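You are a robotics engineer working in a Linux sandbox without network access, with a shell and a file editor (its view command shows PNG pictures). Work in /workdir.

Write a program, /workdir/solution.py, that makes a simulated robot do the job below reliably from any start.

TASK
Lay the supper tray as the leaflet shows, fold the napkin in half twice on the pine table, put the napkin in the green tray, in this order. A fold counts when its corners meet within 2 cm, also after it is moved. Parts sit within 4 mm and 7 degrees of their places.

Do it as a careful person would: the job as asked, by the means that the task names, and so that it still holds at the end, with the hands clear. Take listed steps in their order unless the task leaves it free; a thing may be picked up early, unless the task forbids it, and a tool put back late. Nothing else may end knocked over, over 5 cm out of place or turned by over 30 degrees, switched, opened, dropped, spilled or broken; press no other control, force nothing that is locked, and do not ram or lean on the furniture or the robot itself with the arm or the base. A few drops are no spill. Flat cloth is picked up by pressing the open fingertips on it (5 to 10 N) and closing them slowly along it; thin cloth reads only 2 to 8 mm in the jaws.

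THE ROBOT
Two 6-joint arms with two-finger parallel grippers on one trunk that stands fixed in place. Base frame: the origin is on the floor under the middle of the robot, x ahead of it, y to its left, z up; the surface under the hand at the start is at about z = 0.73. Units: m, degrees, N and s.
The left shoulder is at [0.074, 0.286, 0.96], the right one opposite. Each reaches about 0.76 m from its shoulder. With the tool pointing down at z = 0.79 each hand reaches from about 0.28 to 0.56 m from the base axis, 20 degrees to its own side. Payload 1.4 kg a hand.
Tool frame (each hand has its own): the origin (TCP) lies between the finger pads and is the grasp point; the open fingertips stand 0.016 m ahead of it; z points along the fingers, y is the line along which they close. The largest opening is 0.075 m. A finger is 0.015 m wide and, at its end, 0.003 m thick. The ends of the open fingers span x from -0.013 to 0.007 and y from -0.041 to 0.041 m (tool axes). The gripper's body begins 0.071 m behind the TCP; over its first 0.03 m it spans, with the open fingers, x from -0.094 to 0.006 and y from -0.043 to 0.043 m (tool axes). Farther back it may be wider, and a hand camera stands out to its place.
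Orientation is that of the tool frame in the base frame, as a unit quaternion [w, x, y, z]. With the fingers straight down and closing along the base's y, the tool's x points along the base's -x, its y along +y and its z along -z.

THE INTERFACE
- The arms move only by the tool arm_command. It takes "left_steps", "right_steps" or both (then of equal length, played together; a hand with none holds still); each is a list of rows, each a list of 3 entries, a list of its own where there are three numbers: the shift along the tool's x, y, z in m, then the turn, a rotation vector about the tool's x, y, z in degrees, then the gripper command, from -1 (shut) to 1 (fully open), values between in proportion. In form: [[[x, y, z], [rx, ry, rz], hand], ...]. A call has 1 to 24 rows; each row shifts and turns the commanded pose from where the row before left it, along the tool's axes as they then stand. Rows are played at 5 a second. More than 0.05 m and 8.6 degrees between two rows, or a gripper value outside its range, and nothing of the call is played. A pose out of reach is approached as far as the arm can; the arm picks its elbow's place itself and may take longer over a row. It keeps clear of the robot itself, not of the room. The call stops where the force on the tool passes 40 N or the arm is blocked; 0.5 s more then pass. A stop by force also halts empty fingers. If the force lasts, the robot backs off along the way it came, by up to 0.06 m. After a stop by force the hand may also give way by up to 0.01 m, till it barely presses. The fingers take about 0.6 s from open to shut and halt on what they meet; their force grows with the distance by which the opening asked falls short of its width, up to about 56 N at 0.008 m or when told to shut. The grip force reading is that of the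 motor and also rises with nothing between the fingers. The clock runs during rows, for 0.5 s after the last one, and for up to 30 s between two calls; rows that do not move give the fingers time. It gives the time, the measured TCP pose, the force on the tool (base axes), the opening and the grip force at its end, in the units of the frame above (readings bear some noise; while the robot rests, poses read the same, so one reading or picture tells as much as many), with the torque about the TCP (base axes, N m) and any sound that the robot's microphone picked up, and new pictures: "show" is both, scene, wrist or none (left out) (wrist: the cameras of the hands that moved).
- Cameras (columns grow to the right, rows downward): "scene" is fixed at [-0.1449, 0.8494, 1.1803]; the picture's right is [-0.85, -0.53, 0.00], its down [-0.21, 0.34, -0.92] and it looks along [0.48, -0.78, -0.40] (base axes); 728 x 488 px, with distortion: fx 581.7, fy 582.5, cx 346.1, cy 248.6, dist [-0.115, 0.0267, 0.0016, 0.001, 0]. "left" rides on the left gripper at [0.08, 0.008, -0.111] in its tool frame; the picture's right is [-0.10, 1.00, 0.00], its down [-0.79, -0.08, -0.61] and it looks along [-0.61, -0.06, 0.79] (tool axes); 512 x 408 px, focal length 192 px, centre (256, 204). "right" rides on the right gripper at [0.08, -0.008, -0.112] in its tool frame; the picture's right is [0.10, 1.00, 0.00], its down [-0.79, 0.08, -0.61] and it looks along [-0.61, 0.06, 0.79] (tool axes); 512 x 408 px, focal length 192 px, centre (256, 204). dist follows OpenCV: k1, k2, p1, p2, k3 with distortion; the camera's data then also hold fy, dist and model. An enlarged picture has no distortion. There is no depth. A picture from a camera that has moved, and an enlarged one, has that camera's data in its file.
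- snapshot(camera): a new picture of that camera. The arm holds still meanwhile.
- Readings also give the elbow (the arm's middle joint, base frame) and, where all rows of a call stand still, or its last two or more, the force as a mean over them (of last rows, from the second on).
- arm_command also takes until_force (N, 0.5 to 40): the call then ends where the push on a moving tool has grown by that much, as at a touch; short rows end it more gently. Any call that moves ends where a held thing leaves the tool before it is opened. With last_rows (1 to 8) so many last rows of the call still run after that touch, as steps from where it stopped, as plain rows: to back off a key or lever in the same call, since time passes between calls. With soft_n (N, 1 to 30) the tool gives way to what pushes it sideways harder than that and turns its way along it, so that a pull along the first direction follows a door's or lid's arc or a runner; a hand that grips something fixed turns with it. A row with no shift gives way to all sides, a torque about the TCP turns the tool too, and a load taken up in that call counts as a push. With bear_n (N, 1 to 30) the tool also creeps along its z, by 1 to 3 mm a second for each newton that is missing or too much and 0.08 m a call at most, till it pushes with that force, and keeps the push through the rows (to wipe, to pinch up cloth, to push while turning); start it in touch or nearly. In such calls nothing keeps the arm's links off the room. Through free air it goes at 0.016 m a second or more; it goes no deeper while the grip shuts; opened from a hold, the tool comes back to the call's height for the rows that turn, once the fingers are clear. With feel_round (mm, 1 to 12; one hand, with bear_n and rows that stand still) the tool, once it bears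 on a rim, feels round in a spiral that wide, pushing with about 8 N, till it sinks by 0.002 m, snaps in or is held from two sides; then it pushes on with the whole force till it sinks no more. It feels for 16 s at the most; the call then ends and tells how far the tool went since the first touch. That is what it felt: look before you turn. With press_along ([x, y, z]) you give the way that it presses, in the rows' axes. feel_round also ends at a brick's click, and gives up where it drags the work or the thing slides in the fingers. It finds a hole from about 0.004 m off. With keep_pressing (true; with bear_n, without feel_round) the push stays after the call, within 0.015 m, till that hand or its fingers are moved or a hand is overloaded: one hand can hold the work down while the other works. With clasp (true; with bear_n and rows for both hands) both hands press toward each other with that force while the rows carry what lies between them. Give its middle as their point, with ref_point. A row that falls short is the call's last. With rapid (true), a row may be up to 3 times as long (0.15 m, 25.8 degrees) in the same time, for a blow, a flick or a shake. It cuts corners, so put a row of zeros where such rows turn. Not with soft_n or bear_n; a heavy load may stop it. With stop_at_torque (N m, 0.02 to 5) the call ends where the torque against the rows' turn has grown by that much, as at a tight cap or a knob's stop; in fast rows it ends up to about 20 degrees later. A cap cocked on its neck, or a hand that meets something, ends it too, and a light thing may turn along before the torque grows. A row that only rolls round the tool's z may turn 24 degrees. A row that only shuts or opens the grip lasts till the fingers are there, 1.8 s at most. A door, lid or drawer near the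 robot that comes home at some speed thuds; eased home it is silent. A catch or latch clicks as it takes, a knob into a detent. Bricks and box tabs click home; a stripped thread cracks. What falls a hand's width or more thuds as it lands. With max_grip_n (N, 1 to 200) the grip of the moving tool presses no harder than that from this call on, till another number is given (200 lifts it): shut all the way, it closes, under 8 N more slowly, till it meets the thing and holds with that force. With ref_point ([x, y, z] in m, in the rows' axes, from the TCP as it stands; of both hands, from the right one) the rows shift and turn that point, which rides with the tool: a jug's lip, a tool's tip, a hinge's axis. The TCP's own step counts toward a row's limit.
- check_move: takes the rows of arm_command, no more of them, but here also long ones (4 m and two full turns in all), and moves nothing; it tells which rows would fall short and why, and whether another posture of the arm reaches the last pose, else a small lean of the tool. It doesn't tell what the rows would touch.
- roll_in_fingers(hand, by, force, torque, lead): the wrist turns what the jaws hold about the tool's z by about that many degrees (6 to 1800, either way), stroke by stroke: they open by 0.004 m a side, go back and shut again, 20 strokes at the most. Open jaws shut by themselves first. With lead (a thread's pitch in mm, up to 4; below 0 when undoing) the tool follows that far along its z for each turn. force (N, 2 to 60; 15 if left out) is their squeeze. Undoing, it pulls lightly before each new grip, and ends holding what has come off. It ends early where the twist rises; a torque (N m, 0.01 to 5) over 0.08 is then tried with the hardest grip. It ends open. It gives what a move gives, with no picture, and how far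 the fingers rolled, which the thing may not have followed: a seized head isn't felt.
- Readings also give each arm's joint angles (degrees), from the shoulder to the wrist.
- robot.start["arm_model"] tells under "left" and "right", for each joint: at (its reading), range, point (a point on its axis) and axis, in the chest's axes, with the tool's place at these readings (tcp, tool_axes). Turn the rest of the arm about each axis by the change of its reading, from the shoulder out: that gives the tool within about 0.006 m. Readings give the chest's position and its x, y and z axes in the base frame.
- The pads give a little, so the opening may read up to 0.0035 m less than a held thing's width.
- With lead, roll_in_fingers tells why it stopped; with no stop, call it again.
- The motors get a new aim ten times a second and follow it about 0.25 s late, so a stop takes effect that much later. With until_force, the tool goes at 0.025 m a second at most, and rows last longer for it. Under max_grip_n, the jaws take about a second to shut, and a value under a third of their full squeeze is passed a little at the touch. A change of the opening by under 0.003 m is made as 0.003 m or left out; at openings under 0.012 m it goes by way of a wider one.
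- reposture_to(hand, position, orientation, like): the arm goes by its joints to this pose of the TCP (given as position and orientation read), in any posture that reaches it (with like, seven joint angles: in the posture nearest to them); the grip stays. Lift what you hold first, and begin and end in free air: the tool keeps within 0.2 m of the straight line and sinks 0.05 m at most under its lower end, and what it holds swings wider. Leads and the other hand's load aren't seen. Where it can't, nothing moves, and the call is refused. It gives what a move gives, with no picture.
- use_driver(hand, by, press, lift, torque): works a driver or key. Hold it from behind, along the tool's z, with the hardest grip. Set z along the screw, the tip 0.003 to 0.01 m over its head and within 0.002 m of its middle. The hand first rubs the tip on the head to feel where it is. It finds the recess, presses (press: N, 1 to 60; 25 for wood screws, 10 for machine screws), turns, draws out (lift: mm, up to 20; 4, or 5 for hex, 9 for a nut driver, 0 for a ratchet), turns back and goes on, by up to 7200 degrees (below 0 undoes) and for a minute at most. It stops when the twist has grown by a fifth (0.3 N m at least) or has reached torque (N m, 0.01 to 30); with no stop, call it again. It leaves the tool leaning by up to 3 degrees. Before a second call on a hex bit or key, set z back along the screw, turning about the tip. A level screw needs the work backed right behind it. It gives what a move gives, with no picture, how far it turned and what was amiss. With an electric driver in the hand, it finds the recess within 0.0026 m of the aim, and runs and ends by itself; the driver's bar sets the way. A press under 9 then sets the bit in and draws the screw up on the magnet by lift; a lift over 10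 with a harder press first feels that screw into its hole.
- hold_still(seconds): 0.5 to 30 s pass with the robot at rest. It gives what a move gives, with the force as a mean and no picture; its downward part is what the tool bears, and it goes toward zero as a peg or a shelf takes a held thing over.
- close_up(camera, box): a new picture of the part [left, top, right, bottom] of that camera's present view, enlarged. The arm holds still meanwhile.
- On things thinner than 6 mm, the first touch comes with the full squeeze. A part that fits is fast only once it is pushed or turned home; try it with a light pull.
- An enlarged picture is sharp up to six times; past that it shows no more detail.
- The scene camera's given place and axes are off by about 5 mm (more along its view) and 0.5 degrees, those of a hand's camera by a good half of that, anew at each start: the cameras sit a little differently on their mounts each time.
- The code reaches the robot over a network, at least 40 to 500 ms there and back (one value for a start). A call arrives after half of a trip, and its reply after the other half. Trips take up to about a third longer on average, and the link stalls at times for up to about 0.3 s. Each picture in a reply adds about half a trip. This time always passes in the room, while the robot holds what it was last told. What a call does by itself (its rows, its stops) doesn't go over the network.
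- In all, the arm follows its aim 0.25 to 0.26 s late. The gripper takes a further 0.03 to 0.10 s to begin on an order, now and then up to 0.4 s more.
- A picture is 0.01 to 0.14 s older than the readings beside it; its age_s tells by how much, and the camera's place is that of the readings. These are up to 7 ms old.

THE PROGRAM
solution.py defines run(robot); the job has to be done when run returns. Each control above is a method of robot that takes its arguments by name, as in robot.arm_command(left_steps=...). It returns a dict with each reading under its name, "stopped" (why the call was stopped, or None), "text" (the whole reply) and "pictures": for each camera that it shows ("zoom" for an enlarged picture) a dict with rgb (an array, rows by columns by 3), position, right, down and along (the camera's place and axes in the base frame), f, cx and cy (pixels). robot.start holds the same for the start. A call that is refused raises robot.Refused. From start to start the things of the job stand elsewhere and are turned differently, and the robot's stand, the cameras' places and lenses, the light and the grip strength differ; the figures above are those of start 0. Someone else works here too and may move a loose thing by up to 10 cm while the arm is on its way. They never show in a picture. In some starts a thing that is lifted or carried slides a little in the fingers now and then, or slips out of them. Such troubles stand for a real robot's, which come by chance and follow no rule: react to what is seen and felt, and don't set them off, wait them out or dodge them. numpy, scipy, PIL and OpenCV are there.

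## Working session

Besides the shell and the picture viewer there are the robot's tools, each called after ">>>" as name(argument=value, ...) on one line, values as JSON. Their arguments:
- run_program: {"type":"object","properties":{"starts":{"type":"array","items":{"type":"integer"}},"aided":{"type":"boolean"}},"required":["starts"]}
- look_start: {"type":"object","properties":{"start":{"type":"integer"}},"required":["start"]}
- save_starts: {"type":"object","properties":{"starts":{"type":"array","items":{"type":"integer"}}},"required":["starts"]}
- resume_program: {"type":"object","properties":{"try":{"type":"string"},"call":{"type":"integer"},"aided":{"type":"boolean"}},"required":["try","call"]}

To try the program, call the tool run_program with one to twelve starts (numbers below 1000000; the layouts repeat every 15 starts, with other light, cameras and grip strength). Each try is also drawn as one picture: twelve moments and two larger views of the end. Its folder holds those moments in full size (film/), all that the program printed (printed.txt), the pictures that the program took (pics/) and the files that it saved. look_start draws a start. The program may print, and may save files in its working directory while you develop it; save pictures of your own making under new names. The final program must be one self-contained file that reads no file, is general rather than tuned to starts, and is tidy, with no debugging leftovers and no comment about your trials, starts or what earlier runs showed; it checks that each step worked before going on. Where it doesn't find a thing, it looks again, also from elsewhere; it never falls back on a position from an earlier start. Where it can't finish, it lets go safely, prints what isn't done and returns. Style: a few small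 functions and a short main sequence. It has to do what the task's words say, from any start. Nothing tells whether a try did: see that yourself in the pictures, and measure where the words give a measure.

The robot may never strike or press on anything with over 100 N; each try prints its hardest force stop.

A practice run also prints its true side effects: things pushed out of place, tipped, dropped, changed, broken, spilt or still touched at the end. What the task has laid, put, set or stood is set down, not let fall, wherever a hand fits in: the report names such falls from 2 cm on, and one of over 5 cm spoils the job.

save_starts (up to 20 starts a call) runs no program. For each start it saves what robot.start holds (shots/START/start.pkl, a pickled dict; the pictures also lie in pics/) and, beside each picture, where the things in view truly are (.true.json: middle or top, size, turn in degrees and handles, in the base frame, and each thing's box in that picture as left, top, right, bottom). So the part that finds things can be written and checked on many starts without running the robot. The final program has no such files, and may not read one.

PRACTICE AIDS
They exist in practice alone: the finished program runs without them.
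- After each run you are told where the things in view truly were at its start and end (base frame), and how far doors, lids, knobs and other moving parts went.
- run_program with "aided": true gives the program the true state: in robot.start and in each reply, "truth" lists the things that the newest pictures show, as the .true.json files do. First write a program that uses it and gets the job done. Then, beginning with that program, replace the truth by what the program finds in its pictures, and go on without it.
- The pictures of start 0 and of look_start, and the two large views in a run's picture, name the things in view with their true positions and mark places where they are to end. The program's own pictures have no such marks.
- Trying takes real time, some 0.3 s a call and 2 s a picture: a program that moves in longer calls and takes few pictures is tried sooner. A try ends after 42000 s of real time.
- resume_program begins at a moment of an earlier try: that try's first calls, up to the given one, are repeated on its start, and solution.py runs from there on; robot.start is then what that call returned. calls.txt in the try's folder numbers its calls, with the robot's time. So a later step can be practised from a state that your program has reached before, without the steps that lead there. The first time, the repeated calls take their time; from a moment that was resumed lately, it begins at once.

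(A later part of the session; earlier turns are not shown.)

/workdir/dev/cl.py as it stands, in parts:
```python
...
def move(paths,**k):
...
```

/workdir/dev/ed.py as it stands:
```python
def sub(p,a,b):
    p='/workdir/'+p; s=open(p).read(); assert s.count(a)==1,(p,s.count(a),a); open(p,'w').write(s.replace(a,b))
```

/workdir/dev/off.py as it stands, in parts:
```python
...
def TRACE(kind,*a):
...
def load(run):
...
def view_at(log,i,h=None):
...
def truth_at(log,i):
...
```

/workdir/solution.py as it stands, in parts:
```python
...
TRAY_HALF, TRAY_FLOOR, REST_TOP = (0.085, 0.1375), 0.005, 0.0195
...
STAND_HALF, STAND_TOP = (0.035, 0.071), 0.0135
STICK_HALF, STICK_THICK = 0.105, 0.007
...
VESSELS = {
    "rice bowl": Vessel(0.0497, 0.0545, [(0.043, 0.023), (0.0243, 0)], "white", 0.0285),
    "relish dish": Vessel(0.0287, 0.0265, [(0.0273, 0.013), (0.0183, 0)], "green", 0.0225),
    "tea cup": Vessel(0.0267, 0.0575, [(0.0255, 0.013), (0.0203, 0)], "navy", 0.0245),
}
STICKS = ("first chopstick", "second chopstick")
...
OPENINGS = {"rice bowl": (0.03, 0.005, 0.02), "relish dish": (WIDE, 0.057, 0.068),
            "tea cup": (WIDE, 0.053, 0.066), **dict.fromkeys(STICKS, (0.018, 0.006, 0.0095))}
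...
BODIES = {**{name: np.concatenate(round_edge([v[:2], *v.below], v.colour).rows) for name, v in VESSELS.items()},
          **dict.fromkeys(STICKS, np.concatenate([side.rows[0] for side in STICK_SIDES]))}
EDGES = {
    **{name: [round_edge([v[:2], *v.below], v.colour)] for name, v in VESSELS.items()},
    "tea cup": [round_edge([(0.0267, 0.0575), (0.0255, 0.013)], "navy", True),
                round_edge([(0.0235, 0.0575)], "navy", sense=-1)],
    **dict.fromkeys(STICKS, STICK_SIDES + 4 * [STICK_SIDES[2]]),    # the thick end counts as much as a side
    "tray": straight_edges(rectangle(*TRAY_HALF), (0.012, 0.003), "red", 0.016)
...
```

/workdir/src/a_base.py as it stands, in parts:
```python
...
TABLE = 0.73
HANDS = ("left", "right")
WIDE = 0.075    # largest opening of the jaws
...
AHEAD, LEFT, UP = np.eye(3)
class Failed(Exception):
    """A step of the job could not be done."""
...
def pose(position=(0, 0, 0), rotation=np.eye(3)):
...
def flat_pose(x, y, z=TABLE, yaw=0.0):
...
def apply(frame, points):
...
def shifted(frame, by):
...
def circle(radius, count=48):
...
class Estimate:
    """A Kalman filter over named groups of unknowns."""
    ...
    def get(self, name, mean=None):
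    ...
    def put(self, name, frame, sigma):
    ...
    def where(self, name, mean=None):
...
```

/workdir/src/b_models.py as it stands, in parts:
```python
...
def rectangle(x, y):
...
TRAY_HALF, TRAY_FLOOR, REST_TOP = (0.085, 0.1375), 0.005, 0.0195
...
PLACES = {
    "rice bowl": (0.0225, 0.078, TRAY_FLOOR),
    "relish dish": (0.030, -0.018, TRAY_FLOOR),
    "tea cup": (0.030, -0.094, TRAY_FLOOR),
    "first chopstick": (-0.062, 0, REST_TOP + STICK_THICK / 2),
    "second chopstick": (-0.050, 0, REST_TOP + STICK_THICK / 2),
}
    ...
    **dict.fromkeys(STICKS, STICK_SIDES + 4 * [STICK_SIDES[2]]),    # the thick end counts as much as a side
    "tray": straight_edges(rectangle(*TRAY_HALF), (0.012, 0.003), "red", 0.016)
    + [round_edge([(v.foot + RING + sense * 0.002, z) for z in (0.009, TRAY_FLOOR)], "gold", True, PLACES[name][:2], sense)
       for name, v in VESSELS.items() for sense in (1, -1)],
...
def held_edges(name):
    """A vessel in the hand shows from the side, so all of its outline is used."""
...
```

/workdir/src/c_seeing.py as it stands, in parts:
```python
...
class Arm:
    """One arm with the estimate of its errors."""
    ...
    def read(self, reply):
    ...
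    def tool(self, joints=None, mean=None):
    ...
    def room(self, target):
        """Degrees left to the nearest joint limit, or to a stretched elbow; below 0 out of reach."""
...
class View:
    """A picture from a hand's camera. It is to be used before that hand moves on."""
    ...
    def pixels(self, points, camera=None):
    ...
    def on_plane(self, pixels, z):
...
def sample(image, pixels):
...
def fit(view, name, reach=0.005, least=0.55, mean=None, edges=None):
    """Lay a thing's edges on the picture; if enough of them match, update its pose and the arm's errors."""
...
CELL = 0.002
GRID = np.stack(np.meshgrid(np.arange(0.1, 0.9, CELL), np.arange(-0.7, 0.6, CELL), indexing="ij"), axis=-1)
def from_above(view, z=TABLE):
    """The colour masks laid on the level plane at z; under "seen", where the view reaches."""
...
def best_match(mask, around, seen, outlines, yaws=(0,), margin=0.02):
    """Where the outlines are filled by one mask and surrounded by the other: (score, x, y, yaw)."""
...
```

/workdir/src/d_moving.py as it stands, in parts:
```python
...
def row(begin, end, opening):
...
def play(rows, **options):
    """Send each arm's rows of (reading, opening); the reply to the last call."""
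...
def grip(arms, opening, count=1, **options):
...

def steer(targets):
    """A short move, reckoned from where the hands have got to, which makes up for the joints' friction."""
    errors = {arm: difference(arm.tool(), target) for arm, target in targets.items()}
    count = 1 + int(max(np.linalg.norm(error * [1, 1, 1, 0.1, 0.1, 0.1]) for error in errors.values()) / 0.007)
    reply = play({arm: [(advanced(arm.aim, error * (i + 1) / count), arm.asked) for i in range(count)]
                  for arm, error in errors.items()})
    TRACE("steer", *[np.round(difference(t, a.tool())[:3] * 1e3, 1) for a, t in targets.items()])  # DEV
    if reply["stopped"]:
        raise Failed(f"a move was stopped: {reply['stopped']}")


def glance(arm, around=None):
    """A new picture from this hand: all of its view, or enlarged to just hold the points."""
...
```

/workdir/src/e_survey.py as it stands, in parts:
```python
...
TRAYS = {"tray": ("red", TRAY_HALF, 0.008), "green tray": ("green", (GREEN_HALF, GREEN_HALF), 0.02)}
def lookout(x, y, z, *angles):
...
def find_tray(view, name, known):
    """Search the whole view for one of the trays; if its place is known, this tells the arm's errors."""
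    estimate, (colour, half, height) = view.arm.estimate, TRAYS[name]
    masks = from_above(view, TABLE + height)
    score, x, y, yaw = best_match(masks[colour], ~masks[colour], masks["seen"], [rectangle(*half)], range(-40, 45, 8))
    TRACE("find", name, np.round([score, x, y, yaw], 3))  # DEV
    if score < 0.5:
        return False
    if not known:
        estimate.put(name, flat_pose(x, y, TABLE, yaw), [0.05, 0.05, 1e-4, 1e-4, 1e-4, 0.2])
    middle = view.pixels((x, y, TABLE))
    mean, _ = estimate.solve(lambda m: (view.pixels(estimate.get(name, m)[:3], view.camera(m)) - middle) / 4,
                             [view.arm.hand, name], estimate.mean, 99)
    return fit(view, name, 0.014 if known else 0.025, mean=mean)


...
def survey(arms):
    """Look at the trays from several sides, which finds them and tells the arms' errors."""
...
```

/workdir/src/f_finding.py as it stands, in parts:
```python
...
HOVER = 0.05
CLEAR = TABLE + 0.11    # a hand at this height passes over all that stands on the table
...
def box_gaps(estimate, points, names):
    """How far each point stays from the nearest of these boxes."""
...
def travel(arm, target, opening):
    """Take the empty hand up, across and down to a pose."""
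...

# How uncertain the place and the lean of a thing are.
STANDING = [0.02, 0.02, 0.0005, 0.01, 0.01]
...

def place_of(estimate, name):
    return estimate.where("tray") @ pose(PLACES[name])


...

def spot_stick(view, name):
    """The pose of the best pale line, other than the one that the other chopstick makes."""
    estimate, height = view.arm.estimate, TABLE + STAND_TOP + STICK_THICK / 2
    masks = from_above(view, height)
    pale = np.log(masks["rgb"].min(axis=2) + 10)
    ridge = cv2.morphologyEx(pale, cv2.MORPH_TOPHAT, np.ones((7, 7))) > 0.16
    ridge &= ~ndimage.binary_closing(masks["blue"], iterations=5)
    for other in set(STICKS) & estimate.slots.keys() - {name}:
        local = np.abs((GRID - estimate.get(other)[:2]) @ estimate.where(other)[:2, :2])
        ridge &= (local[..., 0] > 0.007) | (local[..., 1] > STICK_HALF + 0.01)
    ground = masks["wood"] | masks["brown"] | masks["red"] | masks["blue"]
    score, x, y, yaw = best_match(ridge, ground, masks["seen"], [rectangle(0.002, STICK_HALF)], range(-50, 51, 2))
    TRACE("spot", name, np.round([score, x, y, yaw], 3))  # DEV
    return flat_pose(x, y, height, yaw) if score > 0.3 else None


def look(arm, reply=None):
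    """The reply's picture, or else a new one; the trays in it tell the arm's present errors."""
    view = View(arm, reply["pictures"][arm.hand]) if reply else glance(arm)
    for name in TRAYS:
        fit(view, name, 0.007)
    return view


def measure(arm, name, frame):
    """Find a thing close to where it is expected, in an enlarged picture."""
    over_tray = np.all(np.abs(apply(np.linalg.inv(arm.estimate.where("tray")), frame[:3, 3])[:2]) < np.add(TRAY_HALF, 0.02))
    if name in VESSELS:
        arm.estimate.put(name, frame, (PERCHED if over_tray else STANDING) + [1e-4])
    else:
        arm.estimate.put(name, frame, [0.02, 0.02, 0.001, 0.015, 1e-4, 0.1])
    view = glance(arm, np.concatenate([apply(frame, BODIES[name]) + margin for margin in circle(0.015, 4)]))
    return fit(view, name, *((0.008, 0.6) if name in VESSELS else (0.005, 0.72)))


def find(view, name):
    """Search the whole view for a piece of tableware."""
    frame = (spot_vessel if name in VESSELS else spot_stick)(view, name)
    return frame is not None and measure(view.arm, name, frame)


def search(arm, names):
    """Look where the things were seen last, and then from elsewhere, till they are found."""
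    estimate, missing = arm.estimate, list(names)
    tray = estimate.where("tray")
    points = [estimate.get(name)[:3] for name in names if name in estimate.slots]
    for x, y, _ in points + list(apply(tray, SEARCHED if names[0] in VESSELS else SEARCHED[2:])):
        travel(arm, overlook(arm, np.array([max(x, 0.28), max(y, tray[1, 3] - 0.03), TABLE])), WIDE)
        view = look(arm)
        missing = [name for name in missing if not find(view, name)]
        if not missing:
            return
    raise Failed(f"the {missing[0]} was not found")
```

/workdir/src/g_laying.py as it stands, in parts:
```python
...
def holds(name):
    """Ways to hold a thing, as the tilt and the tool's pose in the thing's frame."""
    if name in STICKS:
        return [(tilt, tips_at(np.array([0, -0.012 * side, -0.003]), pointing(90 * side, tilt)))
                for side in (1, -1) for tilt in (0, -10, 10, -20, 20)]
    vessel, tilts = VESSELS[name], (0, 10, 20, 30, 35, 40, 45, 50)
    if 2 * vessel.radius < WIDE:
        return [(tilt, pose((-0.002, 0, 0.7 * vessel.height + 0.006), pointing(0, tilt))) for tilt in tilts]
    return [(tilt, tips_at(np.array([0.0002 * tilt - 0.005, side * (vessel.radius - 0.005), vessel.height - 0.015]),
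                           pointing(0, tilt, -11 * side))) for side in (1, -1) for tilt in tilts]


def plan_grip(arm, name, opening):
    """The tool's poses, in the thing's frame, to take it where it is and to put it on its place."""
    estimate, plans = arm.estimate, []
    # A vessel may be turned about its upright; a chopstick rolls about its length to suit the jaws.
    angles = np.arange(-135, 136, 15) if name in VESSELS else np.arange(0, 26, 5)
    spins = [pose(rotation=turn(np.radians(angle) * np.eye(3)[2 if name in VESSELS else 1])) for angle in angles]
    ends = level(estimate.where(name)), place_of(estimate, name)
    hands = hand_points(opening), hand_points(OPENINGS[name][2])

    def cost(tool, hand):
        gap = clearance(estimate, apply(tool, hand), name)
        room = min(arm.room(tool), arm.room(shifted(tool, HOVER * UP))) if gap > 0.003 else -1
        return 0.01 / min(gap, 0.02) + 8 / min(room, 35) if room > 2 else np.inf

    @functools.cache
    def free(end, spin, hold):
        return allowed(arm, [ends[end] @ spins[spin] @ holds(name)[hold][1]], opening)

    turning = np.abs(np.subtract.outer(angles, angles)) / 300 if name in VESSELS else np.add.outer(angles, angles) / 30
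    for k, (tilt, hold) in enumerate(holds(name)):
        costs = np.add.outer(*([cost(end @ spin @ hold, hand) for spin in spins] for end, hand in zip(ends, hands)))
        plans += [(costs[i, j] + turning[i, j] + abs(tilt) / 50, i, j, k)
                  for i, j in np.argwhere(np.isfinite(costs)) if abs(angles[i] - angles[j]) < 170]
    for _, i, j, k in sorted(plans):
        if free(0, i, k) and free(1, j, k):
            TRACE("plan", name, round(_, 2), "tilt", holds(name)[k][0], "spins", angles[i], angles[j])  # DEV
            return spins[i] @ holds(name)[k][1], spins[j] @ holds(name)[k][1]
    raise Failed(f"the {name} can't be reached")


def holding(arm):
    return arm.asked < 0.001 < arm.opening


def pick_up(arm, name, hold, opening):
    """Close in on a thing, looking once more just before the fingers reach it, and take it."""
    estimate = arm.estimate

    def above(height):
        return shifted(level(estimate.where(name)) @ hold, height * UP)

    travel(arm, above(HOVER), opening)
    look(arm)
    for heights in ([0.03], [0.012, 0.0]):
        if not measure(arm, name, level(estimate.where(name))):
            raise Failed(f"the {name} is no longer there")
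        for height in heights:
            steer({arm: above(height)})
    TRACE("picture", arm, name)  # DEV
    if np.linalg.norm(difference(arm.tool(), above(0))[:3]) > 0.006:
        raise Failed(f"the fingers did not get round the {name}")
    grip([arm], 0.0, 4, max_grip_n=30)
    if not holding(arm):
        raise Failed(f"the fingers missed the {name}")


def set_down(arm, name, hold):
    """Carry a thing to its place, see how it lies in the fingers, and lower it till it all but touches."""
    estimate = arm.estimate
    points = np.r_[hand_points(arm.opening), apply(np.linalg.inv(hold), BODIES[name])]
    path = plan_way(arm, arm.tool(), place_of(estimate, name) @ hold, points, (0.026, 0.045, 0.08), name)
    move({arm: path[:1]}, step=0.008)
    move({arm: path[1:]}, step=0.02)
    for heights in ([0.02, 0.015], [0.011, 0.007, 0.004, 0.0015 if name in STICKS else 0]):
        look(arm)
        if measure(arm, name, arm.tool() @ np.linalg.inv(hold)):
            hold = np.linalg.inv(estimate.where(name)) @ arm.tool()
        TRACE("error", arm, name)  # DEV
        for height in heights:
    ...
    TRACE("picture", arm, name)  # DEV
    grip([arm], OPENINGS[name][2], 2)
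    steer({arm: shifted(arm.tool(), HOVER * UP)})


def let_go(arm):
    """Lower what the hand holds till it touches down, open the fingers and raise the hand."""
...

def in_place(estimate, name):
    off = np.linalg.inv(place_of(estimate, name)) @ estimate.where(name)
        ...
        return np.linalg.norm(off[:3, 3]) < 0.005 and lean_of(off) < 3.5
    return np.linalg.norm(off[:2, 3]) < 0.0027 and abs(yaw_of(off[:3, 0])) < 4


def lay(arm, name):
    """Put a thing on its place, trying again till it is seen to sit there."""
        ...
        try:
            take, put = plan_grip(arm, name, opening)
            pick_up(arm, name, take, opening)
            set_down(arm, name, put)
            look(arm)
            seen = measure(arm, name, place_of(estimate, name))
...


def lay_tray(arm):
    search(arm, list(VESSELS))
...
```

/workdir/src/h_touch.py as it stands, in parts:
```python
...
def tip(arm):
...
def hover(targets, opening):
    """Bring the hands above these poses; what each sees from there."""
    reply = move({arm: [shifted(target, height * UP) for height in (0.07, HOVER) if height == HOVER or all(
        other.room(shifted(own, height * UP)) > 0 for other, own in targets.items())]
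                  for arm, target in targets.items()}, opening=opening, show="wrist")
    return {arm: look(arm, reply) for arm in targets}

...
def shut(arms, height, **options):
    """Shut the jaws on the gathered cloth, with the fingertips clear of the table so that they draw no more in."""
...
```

View /workdir/dev/m1.jpg

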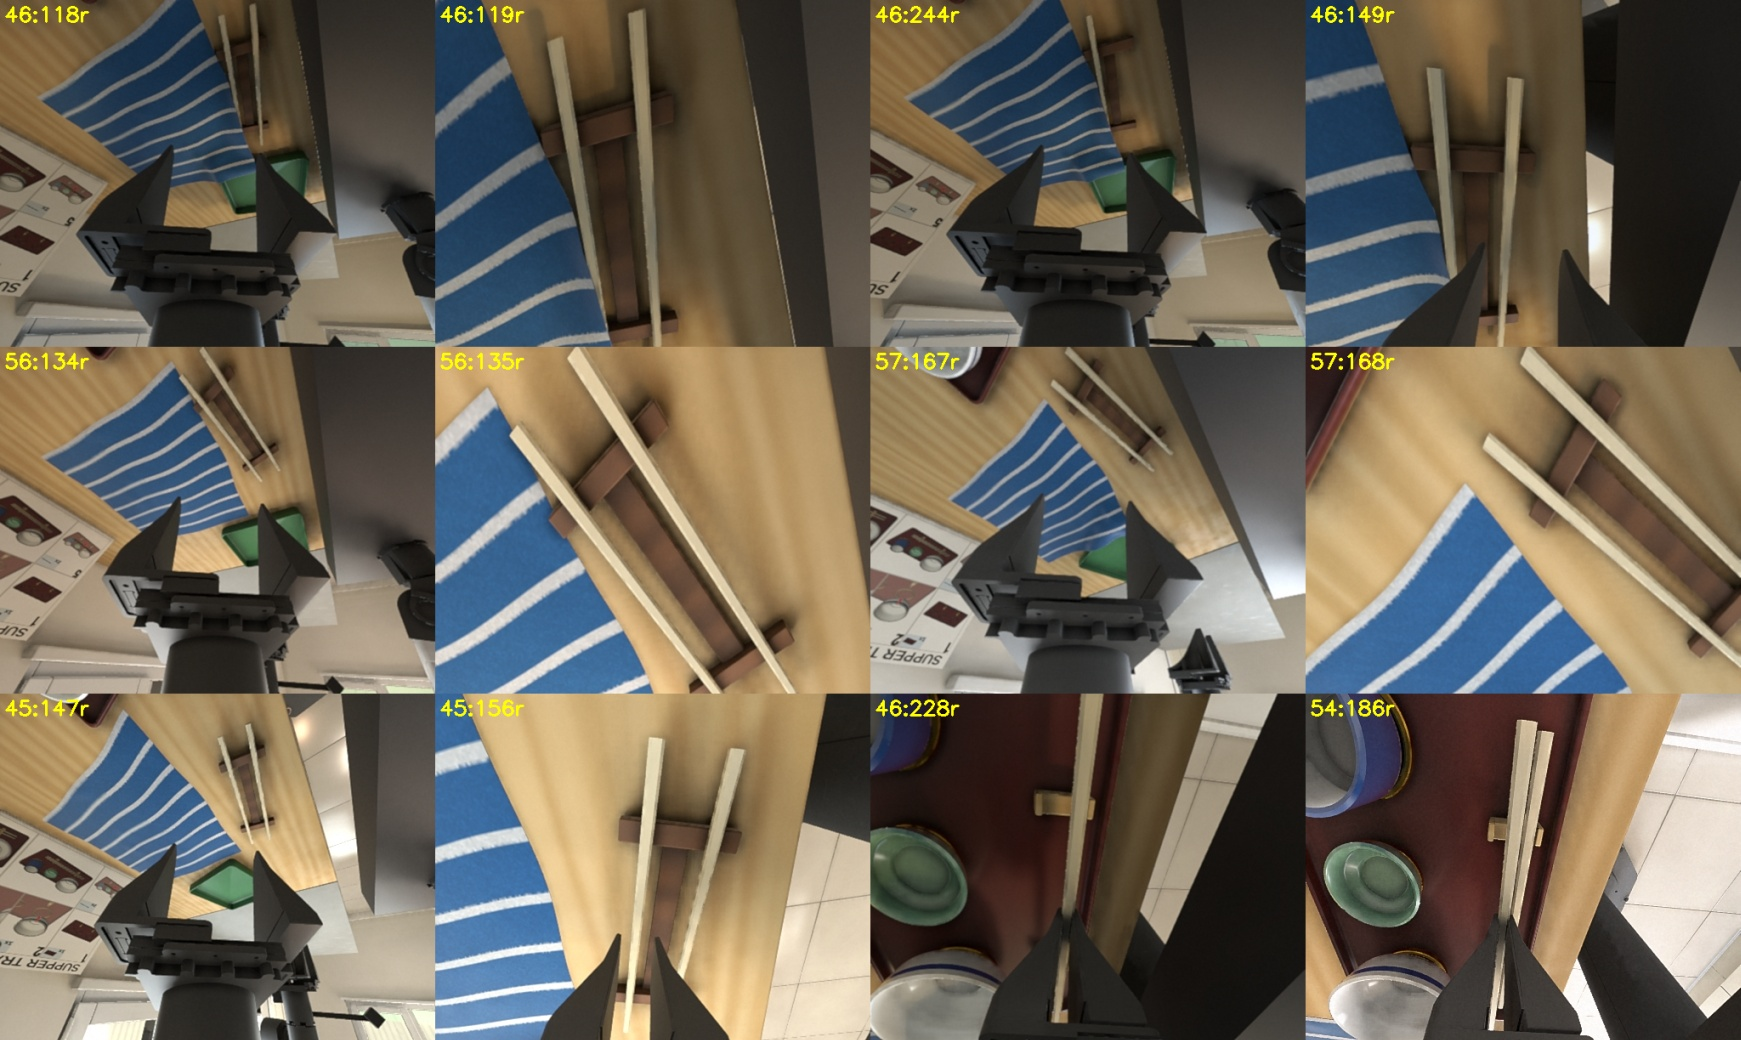

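```bash
cd /workdir/dev; cat > moved.py <<'E'
import pickle,glob,sys,numpy as np
for d in sorted(sum([glob.glob('/workdir/runs/%s*'%r) for r in sys.argv[1:]],[])):
    try: log=pickle.load(open(d+'/log.pkl','rb'))
    except Exception: continue
    T={};shut={}
    for i,(n,k,r,_) in enumerate(log):
        if any(row[2]<-.9 for h in('left','right') for row in k.get(h+'_steps',[])) and n=='arm_command': shut={x:1 for x in T}
        st=[t for t in r.get('truth') or [] if t['name']=='long chopstick']
        L=[t for t in r.get('truth') or [] if t['name']!='long chopstick' and 'centre' in t]
        if len(st)==2: L.append({'name':'sticks','centre':np.add(st[0]['centre'],st[1]['centre'])})
        for t in L:
            c=np.array(t['centre']); x=t['name']
            if x in T and np.linalg.norm(c-T[x])>.02 and (not shut.get(x) or 'tray' in x or 'stand' in x) and min(r.get('right_opening',1),r.get('left_opening',1))>0: print(d[-12:],i,x,(c-T[x]).round(3))
            T[x]=c; shut[x]=0
E
python3 moved.py 00 01 027 | head -50; grep -h -B1 -A1 "fit r tray" ../runs/027*/out.txt | grep -A1 snapshot | head -0; python3 - <<'E'
import glob,re
import numpy as np
R=[]
for f in sorted(glob.glob('/workdir/runs/027*/out.txt')+glob.glob('/workdir/runs/012*/out.txt')):
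    L=open(f).read().split('\n'); g=0
    for l in L:
        m=re.search(r' r\d+ .* g=(\d+)',l)
        if m: g=int(m[1])
        m=re.match(r'\s+fit r tray (\d+) (\d+) (\d+)',l)
        if m and g>15: R.append((int(m[3])/int(m[1]),int(m[1])))
print(len(R),np.round(sorted(R)[:15],2).tolist())
E
```

```text
200 [[0.46, 111.0], [0.5, 114.0], [0.5, 117.0], [0.52, 119.0], [0.54, 120.0], [0.55, 132.0], [0.59, 115.0], [0.59, 111.0], [0.6, 146.0], [0.6, 153.0], [0.61, 153.0], [0.61, 152.0], [0.62, 136.0], [0.63, 145.0], [0.63, 145.0]]Traceback (most recent call last):
  File "/workdir/dev/moved.py", line 6, in <module>
    for i,(n,k,r,_) in enumerate(log):
          ^^^^^^^^^
ValueError: not enough values to unpack (expected 4, got 3)
```

```bash
cd /workdir/dev; sed -i 's/(n,k,r,_) in/(n,k,r,*_) in/' moved.py; python3 moved.py 00 01 02 | head -50; grep -n "fit r tray" ../runs/027*/out.txt ../runs/012*/out.txt | awk '{ if ($7/$5<0.56) print $1,$5,$6,$7,$8}' | sed 's/..\/runs\///' | head -40
```

```text
/006_start34 22 green tray [ 0.035 -0.05   0.064]
/006_start34 24 green tray [-0.063  0.008  0.001]
/006_start34 27 green tray [ 0.041  0.013 -0.028]
/006_start34 29 green tray [ 0.012 -0.001 -0.02 ]
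/007_start32 19 napkin [-0.007 -0.003 -0.029]
/008_start41 6 sticks [ 0.    -0.004  0.022]
/009_start45 11 rice bowl [ 0.046 -0.036  0.   ]
/009_start45 12 rice bowl [ 0.023 -0.018  0.   ]
/012_start45 15 rice bowl [ 0.047 -0.069  0.   ]
/012_start46 48 tea cup [0.067 0.068 0.   ]
/013_start41 77 sticks [ 0.005 -0.006  0.026]
/014_start30 15 rice bowl [ 0.043 -0.075  0.   ]
/014_start35 81 napkin [-0.003  0.028  0.   ]
/014_start37 62 napkin [ 0.026  0.001 -0.001]
/014_start38 78 napkin [-0.007  0.025  0.   ]
/014_start52 81 napkin [-0.001  0.022 -0.001]
/019_start52 89 napkin [ 0.008 -0.02  -0.001]
/019_start60 112 napkin [ 0.001 -0.022 -0.001]
/022_start60 15 rice bowl [ 0.047 -0.035  0.   ]
/027_start31 109 napkin [ 0.082 -0.041 -0.002]
/027_start35 247 rice bowl [ 0.034 -0.002  0.006]
/027_start37 51 relish dish [-0.002 -0.059  0.   ]
/027_start38 145 napkin [ 0.006 -0.02   0.   ]
/027_start40 137 napkin [ 0.037 -0.031 -0.004]
/027_start42 45 relish dish [-0.047 -0.003  0.   ]
/027_start42 46 relish dish [-0.047 -0.003  0.   ]
/027_start42 151 napkin [ 0.056 -0.042 -0.002]
/027_start42 183 napkin [ 0.    -0.022 -0.001]
027_start35/out.txt:80: 132 79 73 0.11
027_start40/out.txt:185: 114 65 57 0.13
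012_start46/out.txt:133: 111 59 51 0.11
012_start49/out.txt:75: 117 67 59 0.12
012_start52/out.txt:79: 120 67 65 0.1
012_start57/out.txt:30: 101 52 50 0.16
012_start57/out.txt:182: 119 73 62 0.28
```

```bash
cd /workdir/dev; python3 - <<'E'
import json,glob,numpy as np
for s in range(15):
    T={}
    st=[]
    for f in glob.glob(f'/workdir/shots/{s}/pics/*.true.json'):
        d=json.load(open(f)); d=d if isinstance(d,list) else d.get('things') or d
        for t in d:
            if t['name']=='long chopstick' and all(t['centre']!=u['centre'] for u in st): st.append(t)
    print(s,[(t['centre'],t['yaw'],t['tilt']) for t in sorted(st,key=lambda t:t['centre'])])
E
sed -n '/spot first/,$p' ../runs/012_start57/out.txt | grep -v "fit r" | head -50 | cut -c1-200
```

```text
0 [([0.271, 0.068, 0.747], 75.0, 0), ([0.308, 0.058, 0.747], 75.0, 0)]
1 [([0.221, 0.05, 0.747], 74.0, 0), ([0.257, 0.04, 0.747], 74.0, 0)]
2 [([0.27, -0.046, 0.747], 100.0, 0), ([0.308, -0.04, 0.747], 100.0, 0)]
3 [([0.233, 0.084, 0.747], 101.0, 0), ([0.271, 0.092, 0.747], 101.0, 0)]
4 [([0.318, -0.061, 0.747], 112.0, 0), ([0.354, -0.047, 0.747], 112.0, 0)]
5 [([0.317, 0.026, 0.747], 75.0, 0), ([0.354, 0.016, 0.747], 75.0, 0)]
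6 [([0.286, -0.032, 0.747], 96.0, 0), ([0.324, -0.028, 0.747], 96.0, 0)]
7 [([0.29, 0.008, 0.747], 87.0, 0), ([0.328, 0.005, 0.747], 87.0, 0)]
8 [([0.235, 0.055, 0.747], 88.0, 0), ([0.273, 0.053, 0.747], 88.0, 0)]
9 [([0.319, 0.01, 0.747], 93.0, 0), ([0.357, 0.012, 0.747], 93.0, 0)]
10 [([0.338, -0.084, 0.747], 94.0, 0), ([0.376, -0.081, 0.747], 94.0, 0)]
11 [([0.223, 0.01, 0.747], 101.0, 0), ([0.26, 0.017, 0.747], 101.0, 0)]
12 [([0.204, -0.093, 0.747], 101.0, 0), ([0.241, -0.086, 0.747], 101.0, 0)]
13 [([0.225, 0.083, 0.747], 114.0, 0), ([0.26, 0.098, 0.747], 114.0, 0)]
14 [([0.266, -0.039, 0.747], 115.0, 0), ([0.301, -0.023, 0.747], 115.0, 0)]
   spot first chopstick [ 0.677  0.208 -0.128 12.   ]
#135 close_up {'camera': 'right', 'box': [170, 0, 345, 109]}
   off first chopstick [-15.7 279.   -5.9] 0.0
#136 right hand would fall short: row 1 (row 1: the arm would meet the robot's body; short by 0.071 m and 20.0 degr
#137 right hand would fall short: row 1 (row 1: the arm would meet the robot's body; short by 0.066 m and 19.0 degr
#138 right hand would fall short: row 1 (row 1: the arm would meet the robot's body; short by 0.075 m and 22.0 degr
#139 right hand would fall short: row 1 (row 1: the arm would meet the robot's body; short by 0.059 m and 18.0 degr
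#140 right hand would fall short: row 1 (row 1: the arm would meet the robot's body; short by 0.07 m and 21.0 degre
#141 right hand would fall short: row 1 (row 1: the arm would meet the robot's body; short by 0.051 m and 15.0 degr
#142 right hand would fall short: row 1 (row 1: the arm would meet the robot's body; short by 0.063 m and 19.0 degr
#143 right hand would fall short: row 1 (row 1: the arm would meet the robot's body; short by 0.04 m and 13.0 degre
#144 right hand would fall short: row 1 (row 1: the arm would meet the robot's body; short by 0.055 m and 17.0 degr
#145 right hand would fall short: row 1 (row 1: the arm would meet the robot's body; short by 0.024 m and 8.0 degre
#146 right hand would fall short: row 1 (row 1: the arm would meet the robot's body; short by 0.046 m and 15.0 degr
#147 right hand would fall short: row 1 (row 1: the arm would meet the robot's body; short by 0.069 m and 20.0 degr
#148 right hand would fall short: row 1 (row 1: the arm would meet the robot's body; short by 0.035 m and 11.0 degr
#149 right hand would fall short: row 1 (row 1: the arm would meet the robot's body; short by 0.063 m and 18.0 degr
#150 right hand would fall short: row 1 (row 1: the arm would meet the robot's body; short by 0.056 m and 17.0 degr
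#151 right hand would fall short: row 1 (row 1: the arm would meet the robot's body; short by 0.047 m and 14.0 degr
#152 right hand would fall short: row 1 (row 1: the arm would meet the robot's body; short by 0.033 m and 10.0 degr
#153 right hand would fall short: row 1 (row 1: the arm would meet the robot's body; short by 0.016 m and 5.0 degre
#154 right hand would fall short: row 1 (row 1: the arm would meet the robot's body; short by 0.004 m and 3.0 degre
#155 right hand would fall short: row 1 (row 1: the arm would meet the robot's body; short by 0.012 m and 8.0 degre
#156 right hand would fall short: row 1 (row 1: the arm would meet the robot's body; short by 0.066 m and 21.0 degr
#157 right hand would fall short: row 1 (row 1: the arm would meet the robot's body; short by 0.062 m and 19.0 degr
#158 right hand would fall short: row 1 (row 1: the arm would meet the robot's body; short by 0.022 m and 16.0 degr
#159 right hand would fall short: row 1 (row 1: the arm would meet the robot's body; short by 0.053 m and 16.0 degr
#160 right hand would fall short: row 1 (row 1: the arm would meet the robot's body; short by 0.044 m and 13.0 degr
#161 right hand would fall short: row 1 (row 1: the arm would meet the robot's body; short by 0.028 m and 8.0 degre
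#162 right hand would fall short: row 1 (row 1: the arm would meet the robot's body; short by 0.007 m and 2.0 degre
#163 right hand would fall short: row 1 (row 1: the arm would meet the robot's body; short by 0.031 m and 21.0 degr
#164 right hand would fall short: row 1 (row 1: the arm would meet the robot's body; short by 0.006 m and 4.0 degre
Trying the first chopstick again: the first chopstick can't be reached
   way 0 0.5 0.0 0.012
#166 t=144.8   r3 [ 0.269 -0.09   0.932] F[1.7, 1.0, 0.6] o=74.6 g=0
#167 snapshot {'camera': 'right'}
   spot first chopstick [ 0.686  0.218 -0.174 10.   ]
#168 close_up {'camera': 'right', 'box': [133, 0, 328, 101]}
   off first chopstick [  0.  215.6  -6. ] 0.0
#169 right hand would fall short: row 1 (row 1: the arm would meet the robot's body; short by 0.059 m and 18.0 degr
#170 right hand would fall short: row 1 (row 1: the arm would meet the robot's body; short by 0.05 m and 16.0 degre
#171 right hand would fall short: row 1 (row 1: the arm would meet the robot's body; short by 0.063 m and 19.0 degr
#172 right hand would fall short: row 1 (row 1: the arm would meet the robot's body; short by 0.034 m and 11.0 degr
#173 right hand would fall short: row 1 (row 1: the arm would meet the robot's body; short by 0.054 m and 17.0 degr
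#174 right hand would fall short: row 1 (row 1: the arm would meet the robot's body; short by 0.02 m and 6.0 degree
#175 right hand would fall short: row 1 (row 1: the arm would meet the robot's body; short by 0.042 m and 13.0 degr
#176 right hand would fall short: row 1 (row 1: the arm would meet the robot's body; short by 0.011 m and 4.0 degre
#177 right hand would fall short: row 1 (row 1: the arm would meet the robot's body; short by 0.028 m and 18.0 degr
#178 right hand would fall short: row 1 (row 1: the arm would meet the robot's body; short by 0.03 m and 9.0 degree
#180 right hand would fall short: row 1 (row 1: the arm would meet the robot's body; short by 0.065 m and 25.0 degr
```

```bash
cd /workdir/dev; python3 - <<'E'
from ed import sub
s=open('../src/f_finding.py').read()
a=s.index('# How uncertain the place'); b=s.index('def place_of')
s=s[:a]+'''# How uncertain the place and the turn of a thing are.
STANDING = [0.02, 0.02, 0.0005, 0.01, 0.01, 1e-4]
PERCHED = [0.01, 0.01, 0.003, 0.08, 0.08, 1e-4]
LYING = [0.02, 0.02, 0.001, 0.015, 1e-4, 0.1]
HELD = [0.003, 0.003, 0.003, 0.03, 0.03, 0.03]
# Places to look at, in the tray's frame.
SEARCHED = [(0.17, 0, 0), (0.29, 0, 0), (0, 0.27, 0), (0, 0.38, 0), (0.2, 0.15, 0), (0, 0.15, 0), (0, 0, 0)]


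'''+s[b:]
a=s.index('def spot_stick'); b=s.index('def find(view')
s=s[:a]+'''def spot_stick(view, name):
    """The pose of the best pale line, other than the one that the other chopstick makes."""
    estimate, height = view.arm.estimate, TABLE + STAND_TOP + STICK_THICK / 2
    masks = from_above(view, height)
    pale = np.log(masks["rgb"].min(axis=2) + 10)
    ridge = masks["seen"] & (cv2.morphologyEx(pale, cv2.MORPH_TOPHAT, np.ones((7, 7))) > 0.16)
    ridge &= ~ndimage.binary_closing(masks["blue"], iterations=5)
    for other in set(STICKS) & estimate.slots.keys() - {name}:
        local = np.abs((GRID - estimate.get(other)[:2]) @ estimate.where(other)[:2, :2])
        ridge &= (local[..., 0] > 0.007) | (local[..., 1] > STICK_HALF + 0.01)
    ground = masks["wood"] | masks["brown"] | masks["red"] | masks["blue"]
    score, x, y, yaw = best_match(ridge, ground, masks["seen"], [rectangle(0.002, STICK_HALF)], range(-50, 51, 2))
    TRACE("spot", name, np.round([score, x, y, yaw], 3))  # DEV
    if score < 0.3:
        return None
    across, along = np.meshgrid(np.arange(-5, 6) * CELL, np.arange(-70, 71) * CELL)
    band = apply(flat_pose(x, y, height, yaw), np.dstack([across, along, 0 * along]))
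    ridge, brown, red = (sample(mask, (band[..., 1::-1] - GRID[0, 0, ::-1]) / CELL) > 0.5
                         for mask in (ridge, masks["brown"], masks["red"]))
    # The thick end is where the line begins; what shows beside the line tells what it lies on.
    end = 8 + np.correlate(ridge[:, 4:7].any(axis=1), np.r_[np.full(8, -2.0), np.ones(24)])[:70].argmax()
    rails = brown[end:end + 52].any() and brown[end + 52:end + 105].any()
    support = REST_TOP if red[end:].mean() > 0.2 else STAND_TOP if rails else 0
    end = view.on_plane(view.pixels(band[end, 5:6]), TABLE + support + STICK_THICK / 2)[0]
    return flat_pose(*end, yaw) @ pose((0, STICK_HALF, 0))


def look(arm, reply=None):
    """The reply's picture, or else a new one; the trays in it tell the arm's present errors."""
    view = View(arm, reply["pictures"][arm.hand]) if reply else glance(arm)
    view.trays = [name for name in TRAYS if fit(view, name, 0.007, 0.45)]
    return view


def measure(arm, name, frame):
    """Find a thing close to where it is expected, in an enlarged picture; in the fingers it may have slid down."""
    estimate = arm.estimate
    view = glance(arm, np.concatenate([apply(frame, BODIES[name]) + margin for margin in circle(0.015, 4)]))
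    if holding(arm):
        sigma, edges, guesses = HELD, held_edges(name), [(0.004, 0), (0.008, 0), (0.008, 0.01)]
    elif name in STICKS:
        sigma, edges, guesses = LYING, EDGES[name], [(0.005, 0), (0.008, 0)]
    else:
        on_tray = box_gaps(estimate, frame[None, :3, 3], ["tray"])[0] < 0.02
        sigma, edges, guesses = PERCHED if on_tray else STANDING, EDGES[name], [(0.008, 0), (0.004, 0)]
    for reach, slid in guesses:
        estimate.put(name, shifted(frame, -slid * UP), sigma)
        if fit(view, name, reach, 0.8, edges=edges):
            return True
    estimate.put(name, frame, sigma)
    return False


'''+s[b:]
s=s.replace('''    points = [estimate.get(name)[:3] for name in names if name in estimate.slots]
''','''    points = [estimate.get(name)[:3] - 0.04 * LEFT * (name not in VESSELS)
              for name in names + ["stand"] * (names[0] in STICKS) if name in estimate.slots]
''')
open('../src/f_finding.py','w').write(s)

sub('src/g_laying.py','''def holding(arm):
    return arm.asked < 0.001 < arm.opening


''','')
sub('src/d_moving.py','''def steer(''','''def holding(arm):
    return arm.asked < 0.001 < arm.opening


def steer(''')
sub('src/g_laying.py','-0.012 * side, -0.003]','-0.017, -0.003]')
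sub('src/g_laying.py','np.arange(0, 26, 5)','np.arange(0, 41, 5)')
sub('src/g_laying.py','''    grip([arm], 0.0, 4, max_grip_n=30)
    if not holding(arm):
        raise Failed(f"the fingers missed the {name}")
''','''    grip([arm], 0.0, 4, max_grip_n=30)
    if not holding(arm):
        raise Failed(f"the fingers missed the {name}")
    # The shutting jaws bring the thing to their middle.
    aside = np.linalg.inv(arm.tool())[1] @ above(0)[:, 3]
    return np.linalg.inv(estimate.where(name)) @ arm.tool() @ pose((0, aside, 0))
''')
sub('src/g_laying.py','reach it, and take it."""','reach it, and take it; the hold it got."""')
sub('src/g_laying.py','''    for heights in ([0.02, 0.015], [0.011, 0.007, 0.004, 0.0015 if name in STICKS else 0]):
        look(arm)
''','''    for heights in ([0.02, 0.015], [0.011, 0.007, 0.003, -0.0005]):
        view = look(arm)
        if not holding(arm):
            raise Failed(f"the {name} slipped out of the fingers")
        if "tray" not in view.trays and find_tray(view, "tray", False):
            return set_down(arm, name, hold)
''')
sub('src/g_laying.py','''    grip([arm], OPENINGS[name][2], 2)
''','''    grip([arm], max(OPENINGS[name][2], arm.opening + 0.0033), 2)
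''')
sub('src/g_laying.py','''            pick_up(arm, name, take, opening)
            set_down(arm, name, put)
''','''            set_down(arm, name, put @ np.linalg.inv(take) @ pick_up(arm, name, take, opening))
''')
sub('src/e_survey.py','''    if not known:
        estimate.put(''','''    before = estimate.mean.copy(), estimate.cov.copy(), dict(estimate.slots)
    if not known:
        estimate.put(''')
sub('src/e_survey.py','''    return fit(view, name, 0.014 if known else 0.025, mean=mean)
''','''    if fit(view, name, 0.014 if known else 0.025, mean=mean):
        return True
    estimate.mean, estimate.cov, estimate.slots = before
    return False
''')
E
grep -n "o=\|ERR" ../runs/012_start45/out.txt | sed -n '/first chop/,$p' | cut -c1-170 | head -70
```

```text
313:   ERR first chopstick est-true [1.9 2.4 0.9] true-place [ 37. 343.  -6.] tilt 0.2 0 yaw -15.3 75.0
314:#160 t=196.4 {'max_grip_n': 30}  r4 [0.308 0.044 0.758] F[-1.0, -0.6, 0.3] o=5.7 g=27
316:#162 t=198.3   r4 [0.308 0.043 0.778] F[0.3, 1.2, -0.8] o=5.7 g=28
317:#163 t=202.7   r18 [ 0.273 -0.297  0.792] F[0.3, 0.3, -1.4] o=5.7 g=27
322:   ERR first chopstick est-true [-0.1  0.2 -5.9] true-place [ 3.  1. 33.] tilt 0.2 1 yaw -0.1 90.0
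323:#166 t=204.8   r2 [ 0.271 -0.298  0.787] F[-0.3, 0.0, 0.6] o=5.7 g=28
325:#167 t=206.0   r2 [ 0.269 -0.298  0.778] F[-1.1, -0.3, 0.7] o=5.7 g=28
331:   ERR first chopstick est-true [ 0.3  1.1 -5.3] true-place [-1.  0. 19.] tilt 0.1 1 yaw -0.1 90.0
332:#170 t=207.9   r1 [ 0.27  -0.299  0.775] F[0.2, 0.3, 0.7] o=5.7 g=28
334:#171 t=208.9   r1 [ 0.272 -0.299  0.773] F[0.4, -0.3, 0.9] o=5.7 g=28
336:#172 t=209.8   r1 [ 0.27  -0.299  0.768] F[0.1, -0.4, -0.5] o=5.7 g=28
338:#173 t=210.9   r1 [ 0.27  -0.298  0.765] F[1.8, 0.1, 0.5] o=5.7 g=27
341:   ERR first chopstick est-true [-0.7  1.1  6.7] true-place [0. 0. 7.] tilt 0.1 1 yaw -0.1 91.0
342:#175 t=212.9   r2 [ 0.27  -0.297  0.765] F[0.2, 0.2, -0.3] o=9.7 g=0
343:#176 t=215.3   r8 [ 0.268 -0.299  0.812] F[-0.4, 0.7, -1.0] o=9.7 g=0
351:   ERR first chopstick est-true [0.6 0.8 0.1] true-place [0. 0. 0.] tilt 0.1 0 yaw 0.3 90.0
353:#180 t=219.9   r13 [ 0.305 -0.009  0.926] F[-1.6, -2.4, -0.8] o=75.0 g=0
362:#186 t=227.3   r7 [0.273 0.052 0.808] F[-0.7, -0.8, -0.4] o=36.3 g=0
366:#189 t=229.6   r3 [0.273 0.054 0.791] F[0.3, 1.6, 0.5] o=18.3 g=0
370:#191 t=231.4   r3 [0.272 0.052 0.769] F[-1.4, -2.8, 0.6] o=18.3 g=0
372:#192 t=232.6   r2 [0.27  0.054 0.76 ] F[0.8, 1.7, -0.1] o=18.3 g=0
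375:   ERR second chopstick est-true [1.3 3.2 1. ] true-place [-12. 353.  -6.] tilt 0.4 0 yaw -15.2 75.0
376:#194 t=235.8 {'max_grip_n': 30}  r4 [0.27  0.055 0.758] F[0.8, 0.7, 1.0] o=5.5 g=29
378:#196 t=237.7   r4 [0.27  0.053 0.78 ] F[-1.1, 0.2, -0.6] o=5.5 g=28
379:#197 t=242.1   r18 [ 0.286 -0.297  0.788] F[1.6, 0.5, -0.7] o=5.5 g=28
384:   ERR second chopstick est-true [ 0.4  0.  -3.6] true-place [ 4.  0. 28.] tilt 0.3 1 yaw -0.3 90.0
385:#200 t=244.0   r1 [ 0.28  -0.298  0.786] F[0.7, 0.3, -0.3] o=5.5 g=28
387:#201 t=245.2   r2 [ 0.282 -0.298  0.779] F[1.0, 0.2, 0.9] o=5.5 g=29
393:   ERR second chopstick est-true [ 0.   0.7 -4. ] true-place [-0. -1. 19.] tilt 0.3 1 yaw 0.2 90.0
394:#204 t=247.1   r1 [ 0.28  -0.298  0.775] F[-0.4, -0.4, 0.0] o=5.5 g=29
396:#205 t=248.0   r1 [ 0.279 -0.297  0.771] F[-0.6, 0.0, -0.3] o=5.5 g=28
398:#206 t=249.0   r1 [ 0.281 -0.297  0.768] F[-0.6, 0.1, -1.7] o=5.5 g=28
400:#207 t=250.0   r1 [ 0.284 -0.297  0.766] F[-0.2, 0.1, -0.5] o=5.5 g=29
403:   ERR second chopstick est-true [-2.  -0.3  9. ] true-place [2. 0. 6.] tilt 0.3 1 yaw 0.2 90.0
404:#209 t=251.8   r2 [ 0.284 -0.296  0.766] F[-0.4, -0.2, 0.6] o=9.7 g=0
405:#210 t=254.2   r8 [ 0.281 -0.296  0.812] F[2.4, -0.2, -0.1] o=9.7 g=0
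416:#218 t=258.3   r4 [ 0.285 -0.296  0.818] F[-0.4, 0.1, 0.8] o=9.7 g=0
421:#221 t=260.8   r4 [ 0.284 -0.297  0.793] F[-0.7, -0.1, 1.1] o=9.7 g=0
425:#223 t=262.6   r3 [ 0.286 -0.298  0.776] F[0.4, -0.2, 0.6] o=9.7 g=0
427:#224 t=263.8   r2 [ 0.283 -0.298  0.765] F[0.4, -0.1, 0.9] o=9.7 g=0
430:   ERR second chopstick est-true [0.1 0.4 0.1] true-place [2. 1. 0.] tilt 0.1 0 yaw -0.0 90.0
431:#226 t=266.2 {'max_grip_n': 30}  r4 [ 0.283 -0.297  0.764] F[0.4, -0.2, 1.5] o=5.5 g=26
433:#228 t=268.1   r4 [ 0.281 -0.298  0.787] F[0.4, 0.4, -0.4] o=5.5 g=26
434:#229 t=269.3   r2 [ 0.279 -0.299  0.789] F[-1.0, -0.3, 0.0] o=5.5 g=26
439:   ERR second chopstick est-true [ 0.7 -1.   0.1] true-place [-2.  1. 25.] tilt 0.4 1 yaw -0.0 90.0
440:#232 t=271.2   r1 [ 0.283 -0.299  0.787] F[-0.2, 0.3, 0.5] o=5.5 g=26
442:#233 t=272.4   r2 [ 0.281 -0.298  0.779] F[-0.3, -0.3, 0.3] o=5.5 g=27
448:   ERR second chopstick est-true [0.3 0.9 0.5] true-place [-0.  0. 15.] tilt 0.1 0 yaw -0.1 90.0
449:#236 t=274.3   r1 [ 0.28  -0.298  0.776] F[0.0, 0.1, 0.1] o=5.5 g=26
451:#237 t=275.3   r1 [ 0.281 -0.298  0.77 ] F[-0.8, -1.0, -0.3] o=5.5 g=26
453:#238 t=276.2   r1 [ 0.282 -0.298  0.768] F[-0.5, -0.8, 0.7] o=5.5 g=26
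455:#239 t=277.2   r1 [ 0.28  -0.298  0.764] F[-1.8, -1.2, 2.4] o=5.5 g=26
458:   ERR second chopstick est-true [ 2.3  0.9 15.5] true-place [-2.  0.  0.] tilt 0.1 0 yaw -0.1 90.0
459:#241 t=279.1   r2 [ 0.281 -0.298  0.764] F[-0.6, -0.1, -0.3] o=9.5 g=0
460:#242 t=281.5   r8 [ 0.28  -0.298  0.811] F[0.2, -0.1, -0.9] o=9.5 g=0
468:   ERR second chopstick est-true [0.8 0.1 0.2] true-place [-2.  0.  0.] tilt 0.1 0 yaw -0.0 90.0
470:#246 t=286.1   r13 [ 0.325 -0.28   0.929] F[-1.9, -0.2, -0.6] o=75.0 g=0
```

```bash
cd /workdir/dev; python3 - <<'E'
from ed import sub
sub('src/b_models.py','(0.012, 0.003), "red"','(0.013, 0.004), "red"')
sub('src/b_models.py','(0.009, TRAY_FLOOR)','(0.010, TRAY_FLOOR)')
sub('src/b_models.py','(-0.050, 0,','(-0.0492, 0,')
sub('src/g_laying.py','-0.017, -0.003]','-0.017, -0.002]')
sub('src/g_laying.py','0.003, -0.0005]','0.003, 0]')
s=open('../src/g_laying.py').read()
s=s[:s.index('def lay_tray')]+'''def misplaced(arm):
    """Look over the tray for the things that are not in their places."""
    estimate = arm.estimate
    travel(arm, estimate.where("tray") @ lookout(0.01, 0.03, 0.17, 35, 0), WIDE)
    look(arm)
    return [name for name in PLACES if not (measure(arm, name, place_of(estimate, name)) and in_place(estimate, name, 0.0033))]


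'''
s=s.replace("def in_place(estimate, name):","def in_place(estimate, name, within=0.0027):").replace("< 0.0027 and","< within and")
open('../src/g_laying.py','w').write(s)
s=open('../src/h_touch.py').read()
a=s.index('    reply = move({arm: [shifted(target, height * UP) for height in (0.07'); b=s.index('    return {arm: look(arm, reply)')
s=s[:a]+'''    roomy = all(arm.room(shifted(target, 0.07 * UP)) > 0 for arm, target in targets.items())
    reply = move({arm: [shifted(target, height * UP) for height in [0.07] * roomy + [HOVER]]
                  for arm, target in targets.items()}, opening=opening, show="wrist")
'''+s[b:]
open('../src/h_touch.py','w').write(s)
E
cat > ../src/k_main.py <<'E'
# ---------------------------------------------------------------- the job

def leave_cloth(arms):
    """Open the fingers and raise the hands that are near the table."""
    low = [arm for arm in arms if tip(arm)[2] < CLEAR]
    for arm in low:
        arm.aim, arm.load = arm.reading, 0.0
    if low:
        play({arm: [(shifted(arm.aim, height * UP), max(arm.asked, 0.02)) for height in (0.003, 0.006, 0.02, 0.04, 0.06)]
              for arm in low})


def attempt(step, arms, *arguments):
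    """Do a step with the napkin, and try again if it fails."""
    for tries_left in (3, 2, 1, 0):
        try:
            return step(arms, *arguments)
        except Failed as trouble:
            leave_cloth(arms)
            if not tries_left:
                raise
            print(f"Trying again: {trouble}")


def lay_tray(arms):
    left, right = arms
    move({left: [lookout(0.33, 0.4, 0.93, 0)]})
    search(right, list(VESSELS))
    for name in VESSELS:
        lay(right, name)
    travel(right, shifted(right.tool(), HOVER * UP), WIDE)
    attempt(spread_napkin, arms)    # it may cover a chopstick
    move({left: [shifted(left.tool(), 0.05 * LEFT), lookout(0.33, 0.4, 0.93, 0)]})
    for name in STICKS:
        lay(right, name)
    for name in misplaced(right):
        lay(right, name)


E
cat > e19.py <<'E'
def main(r):
    est=Estimate(); arms=[Arm(r,h,est) for h in HANDS]; r.arms=arms; left,right=arms
    survey(arms)
    try: lay_tray(arms)
    except Failed: traceback.print_exc(file=sys.stdout); let_go(right)
    for n in PLACES:
        if n in est.slots: print('FINAL',end=''); TRACE('error',right,n)
    p=attempt(fold_across,arms)
    p=attempt(fold_along,arms,p)
    attempt(put_away,arms,p)
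E
python3 build.py e19.py; cat > t40.py <<'E'
from off import *
VERB[0]=False
for run,ns in (('012_start46',(118,153,176,244,258,262,269)),('012_start56',(134,207)),('012_start57',(134,167,206,236,313)),('012_start45',(147,181)),('012_start54',(134,))):
    log=load(run)
    for n in ns:
        v=view_at(log,n); e=v.arm.estimate; T=truth_at(log,n)
        for t in TRAYS: fit(v,t,.007,.45)
        for k in STICKS: e.slots.pop(k,0)
        f=spot_stick(v,STICKS[0])
        tr=T['supper tray']; W=np.linalg.inv(flat_pose(*tr['centre'][:2],TABLE,tr['yaw']+90))
        if f is None: print(run,n,None); continue
        c=(np.linalg.inv(e.where('tray'))@f)[:3,3]
        print(run,n,min([(c-apply(W,t['centre']))@f[:3,:3]*1e3 for t in T['sticks']],key=lambda d:abs(d[0])).round(1),v.pixels(apply(f,(0,-.105,0))).round())
E
python3 t40.py
```

```text
1644 lines
012_start46 118 [-1.2  2.1 -0. ] [297.   5.]
012_start46 153 [-1.5  7.7 -0. ] [287.   1.]
012_start46 176 [-1.1 30.  -0. ] [282.   2.]
012_start46 244 [ 1.8  1.9 -0. ] [258.  18.]
012_start46 258 [ 2.5  0.2 -0. ] [266.  51.]
012_start46 262 [  1.2 -10.3  -0. ] [259.  -2.]
012_start46 269 [ 0.2  1.6 -0. ] [317. 115.]
012_start56 134 [ 0.9  2.  -0. ] [237.  -1.]
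012_start56 207 [  3.4 -15.3  -0. ] [196.  21.]
012_start57 134 [-1.1 23.3 -0. ] [239.  -3.]
012_start57 167 [ 2.6 -1.5 -0. ] [231.   1.]
012_start57 206 [ 2.4 -2.2 -0. ] [257.  58.]
012_start57 236 [ 1.1 11.4 -0. ] [233.  -1.]
012_start57 313 [ 1.1 15.3 -0. ] [237.  -2.]
012_start45 147 [ 0.9  3.3 -0. ] [257.  51.]
012_start45 181 [ 1.   3.6 -0. ] [285.  38.]
012_start54 134 [-1.1 18.1 -0.1] [237.  -1.]
```

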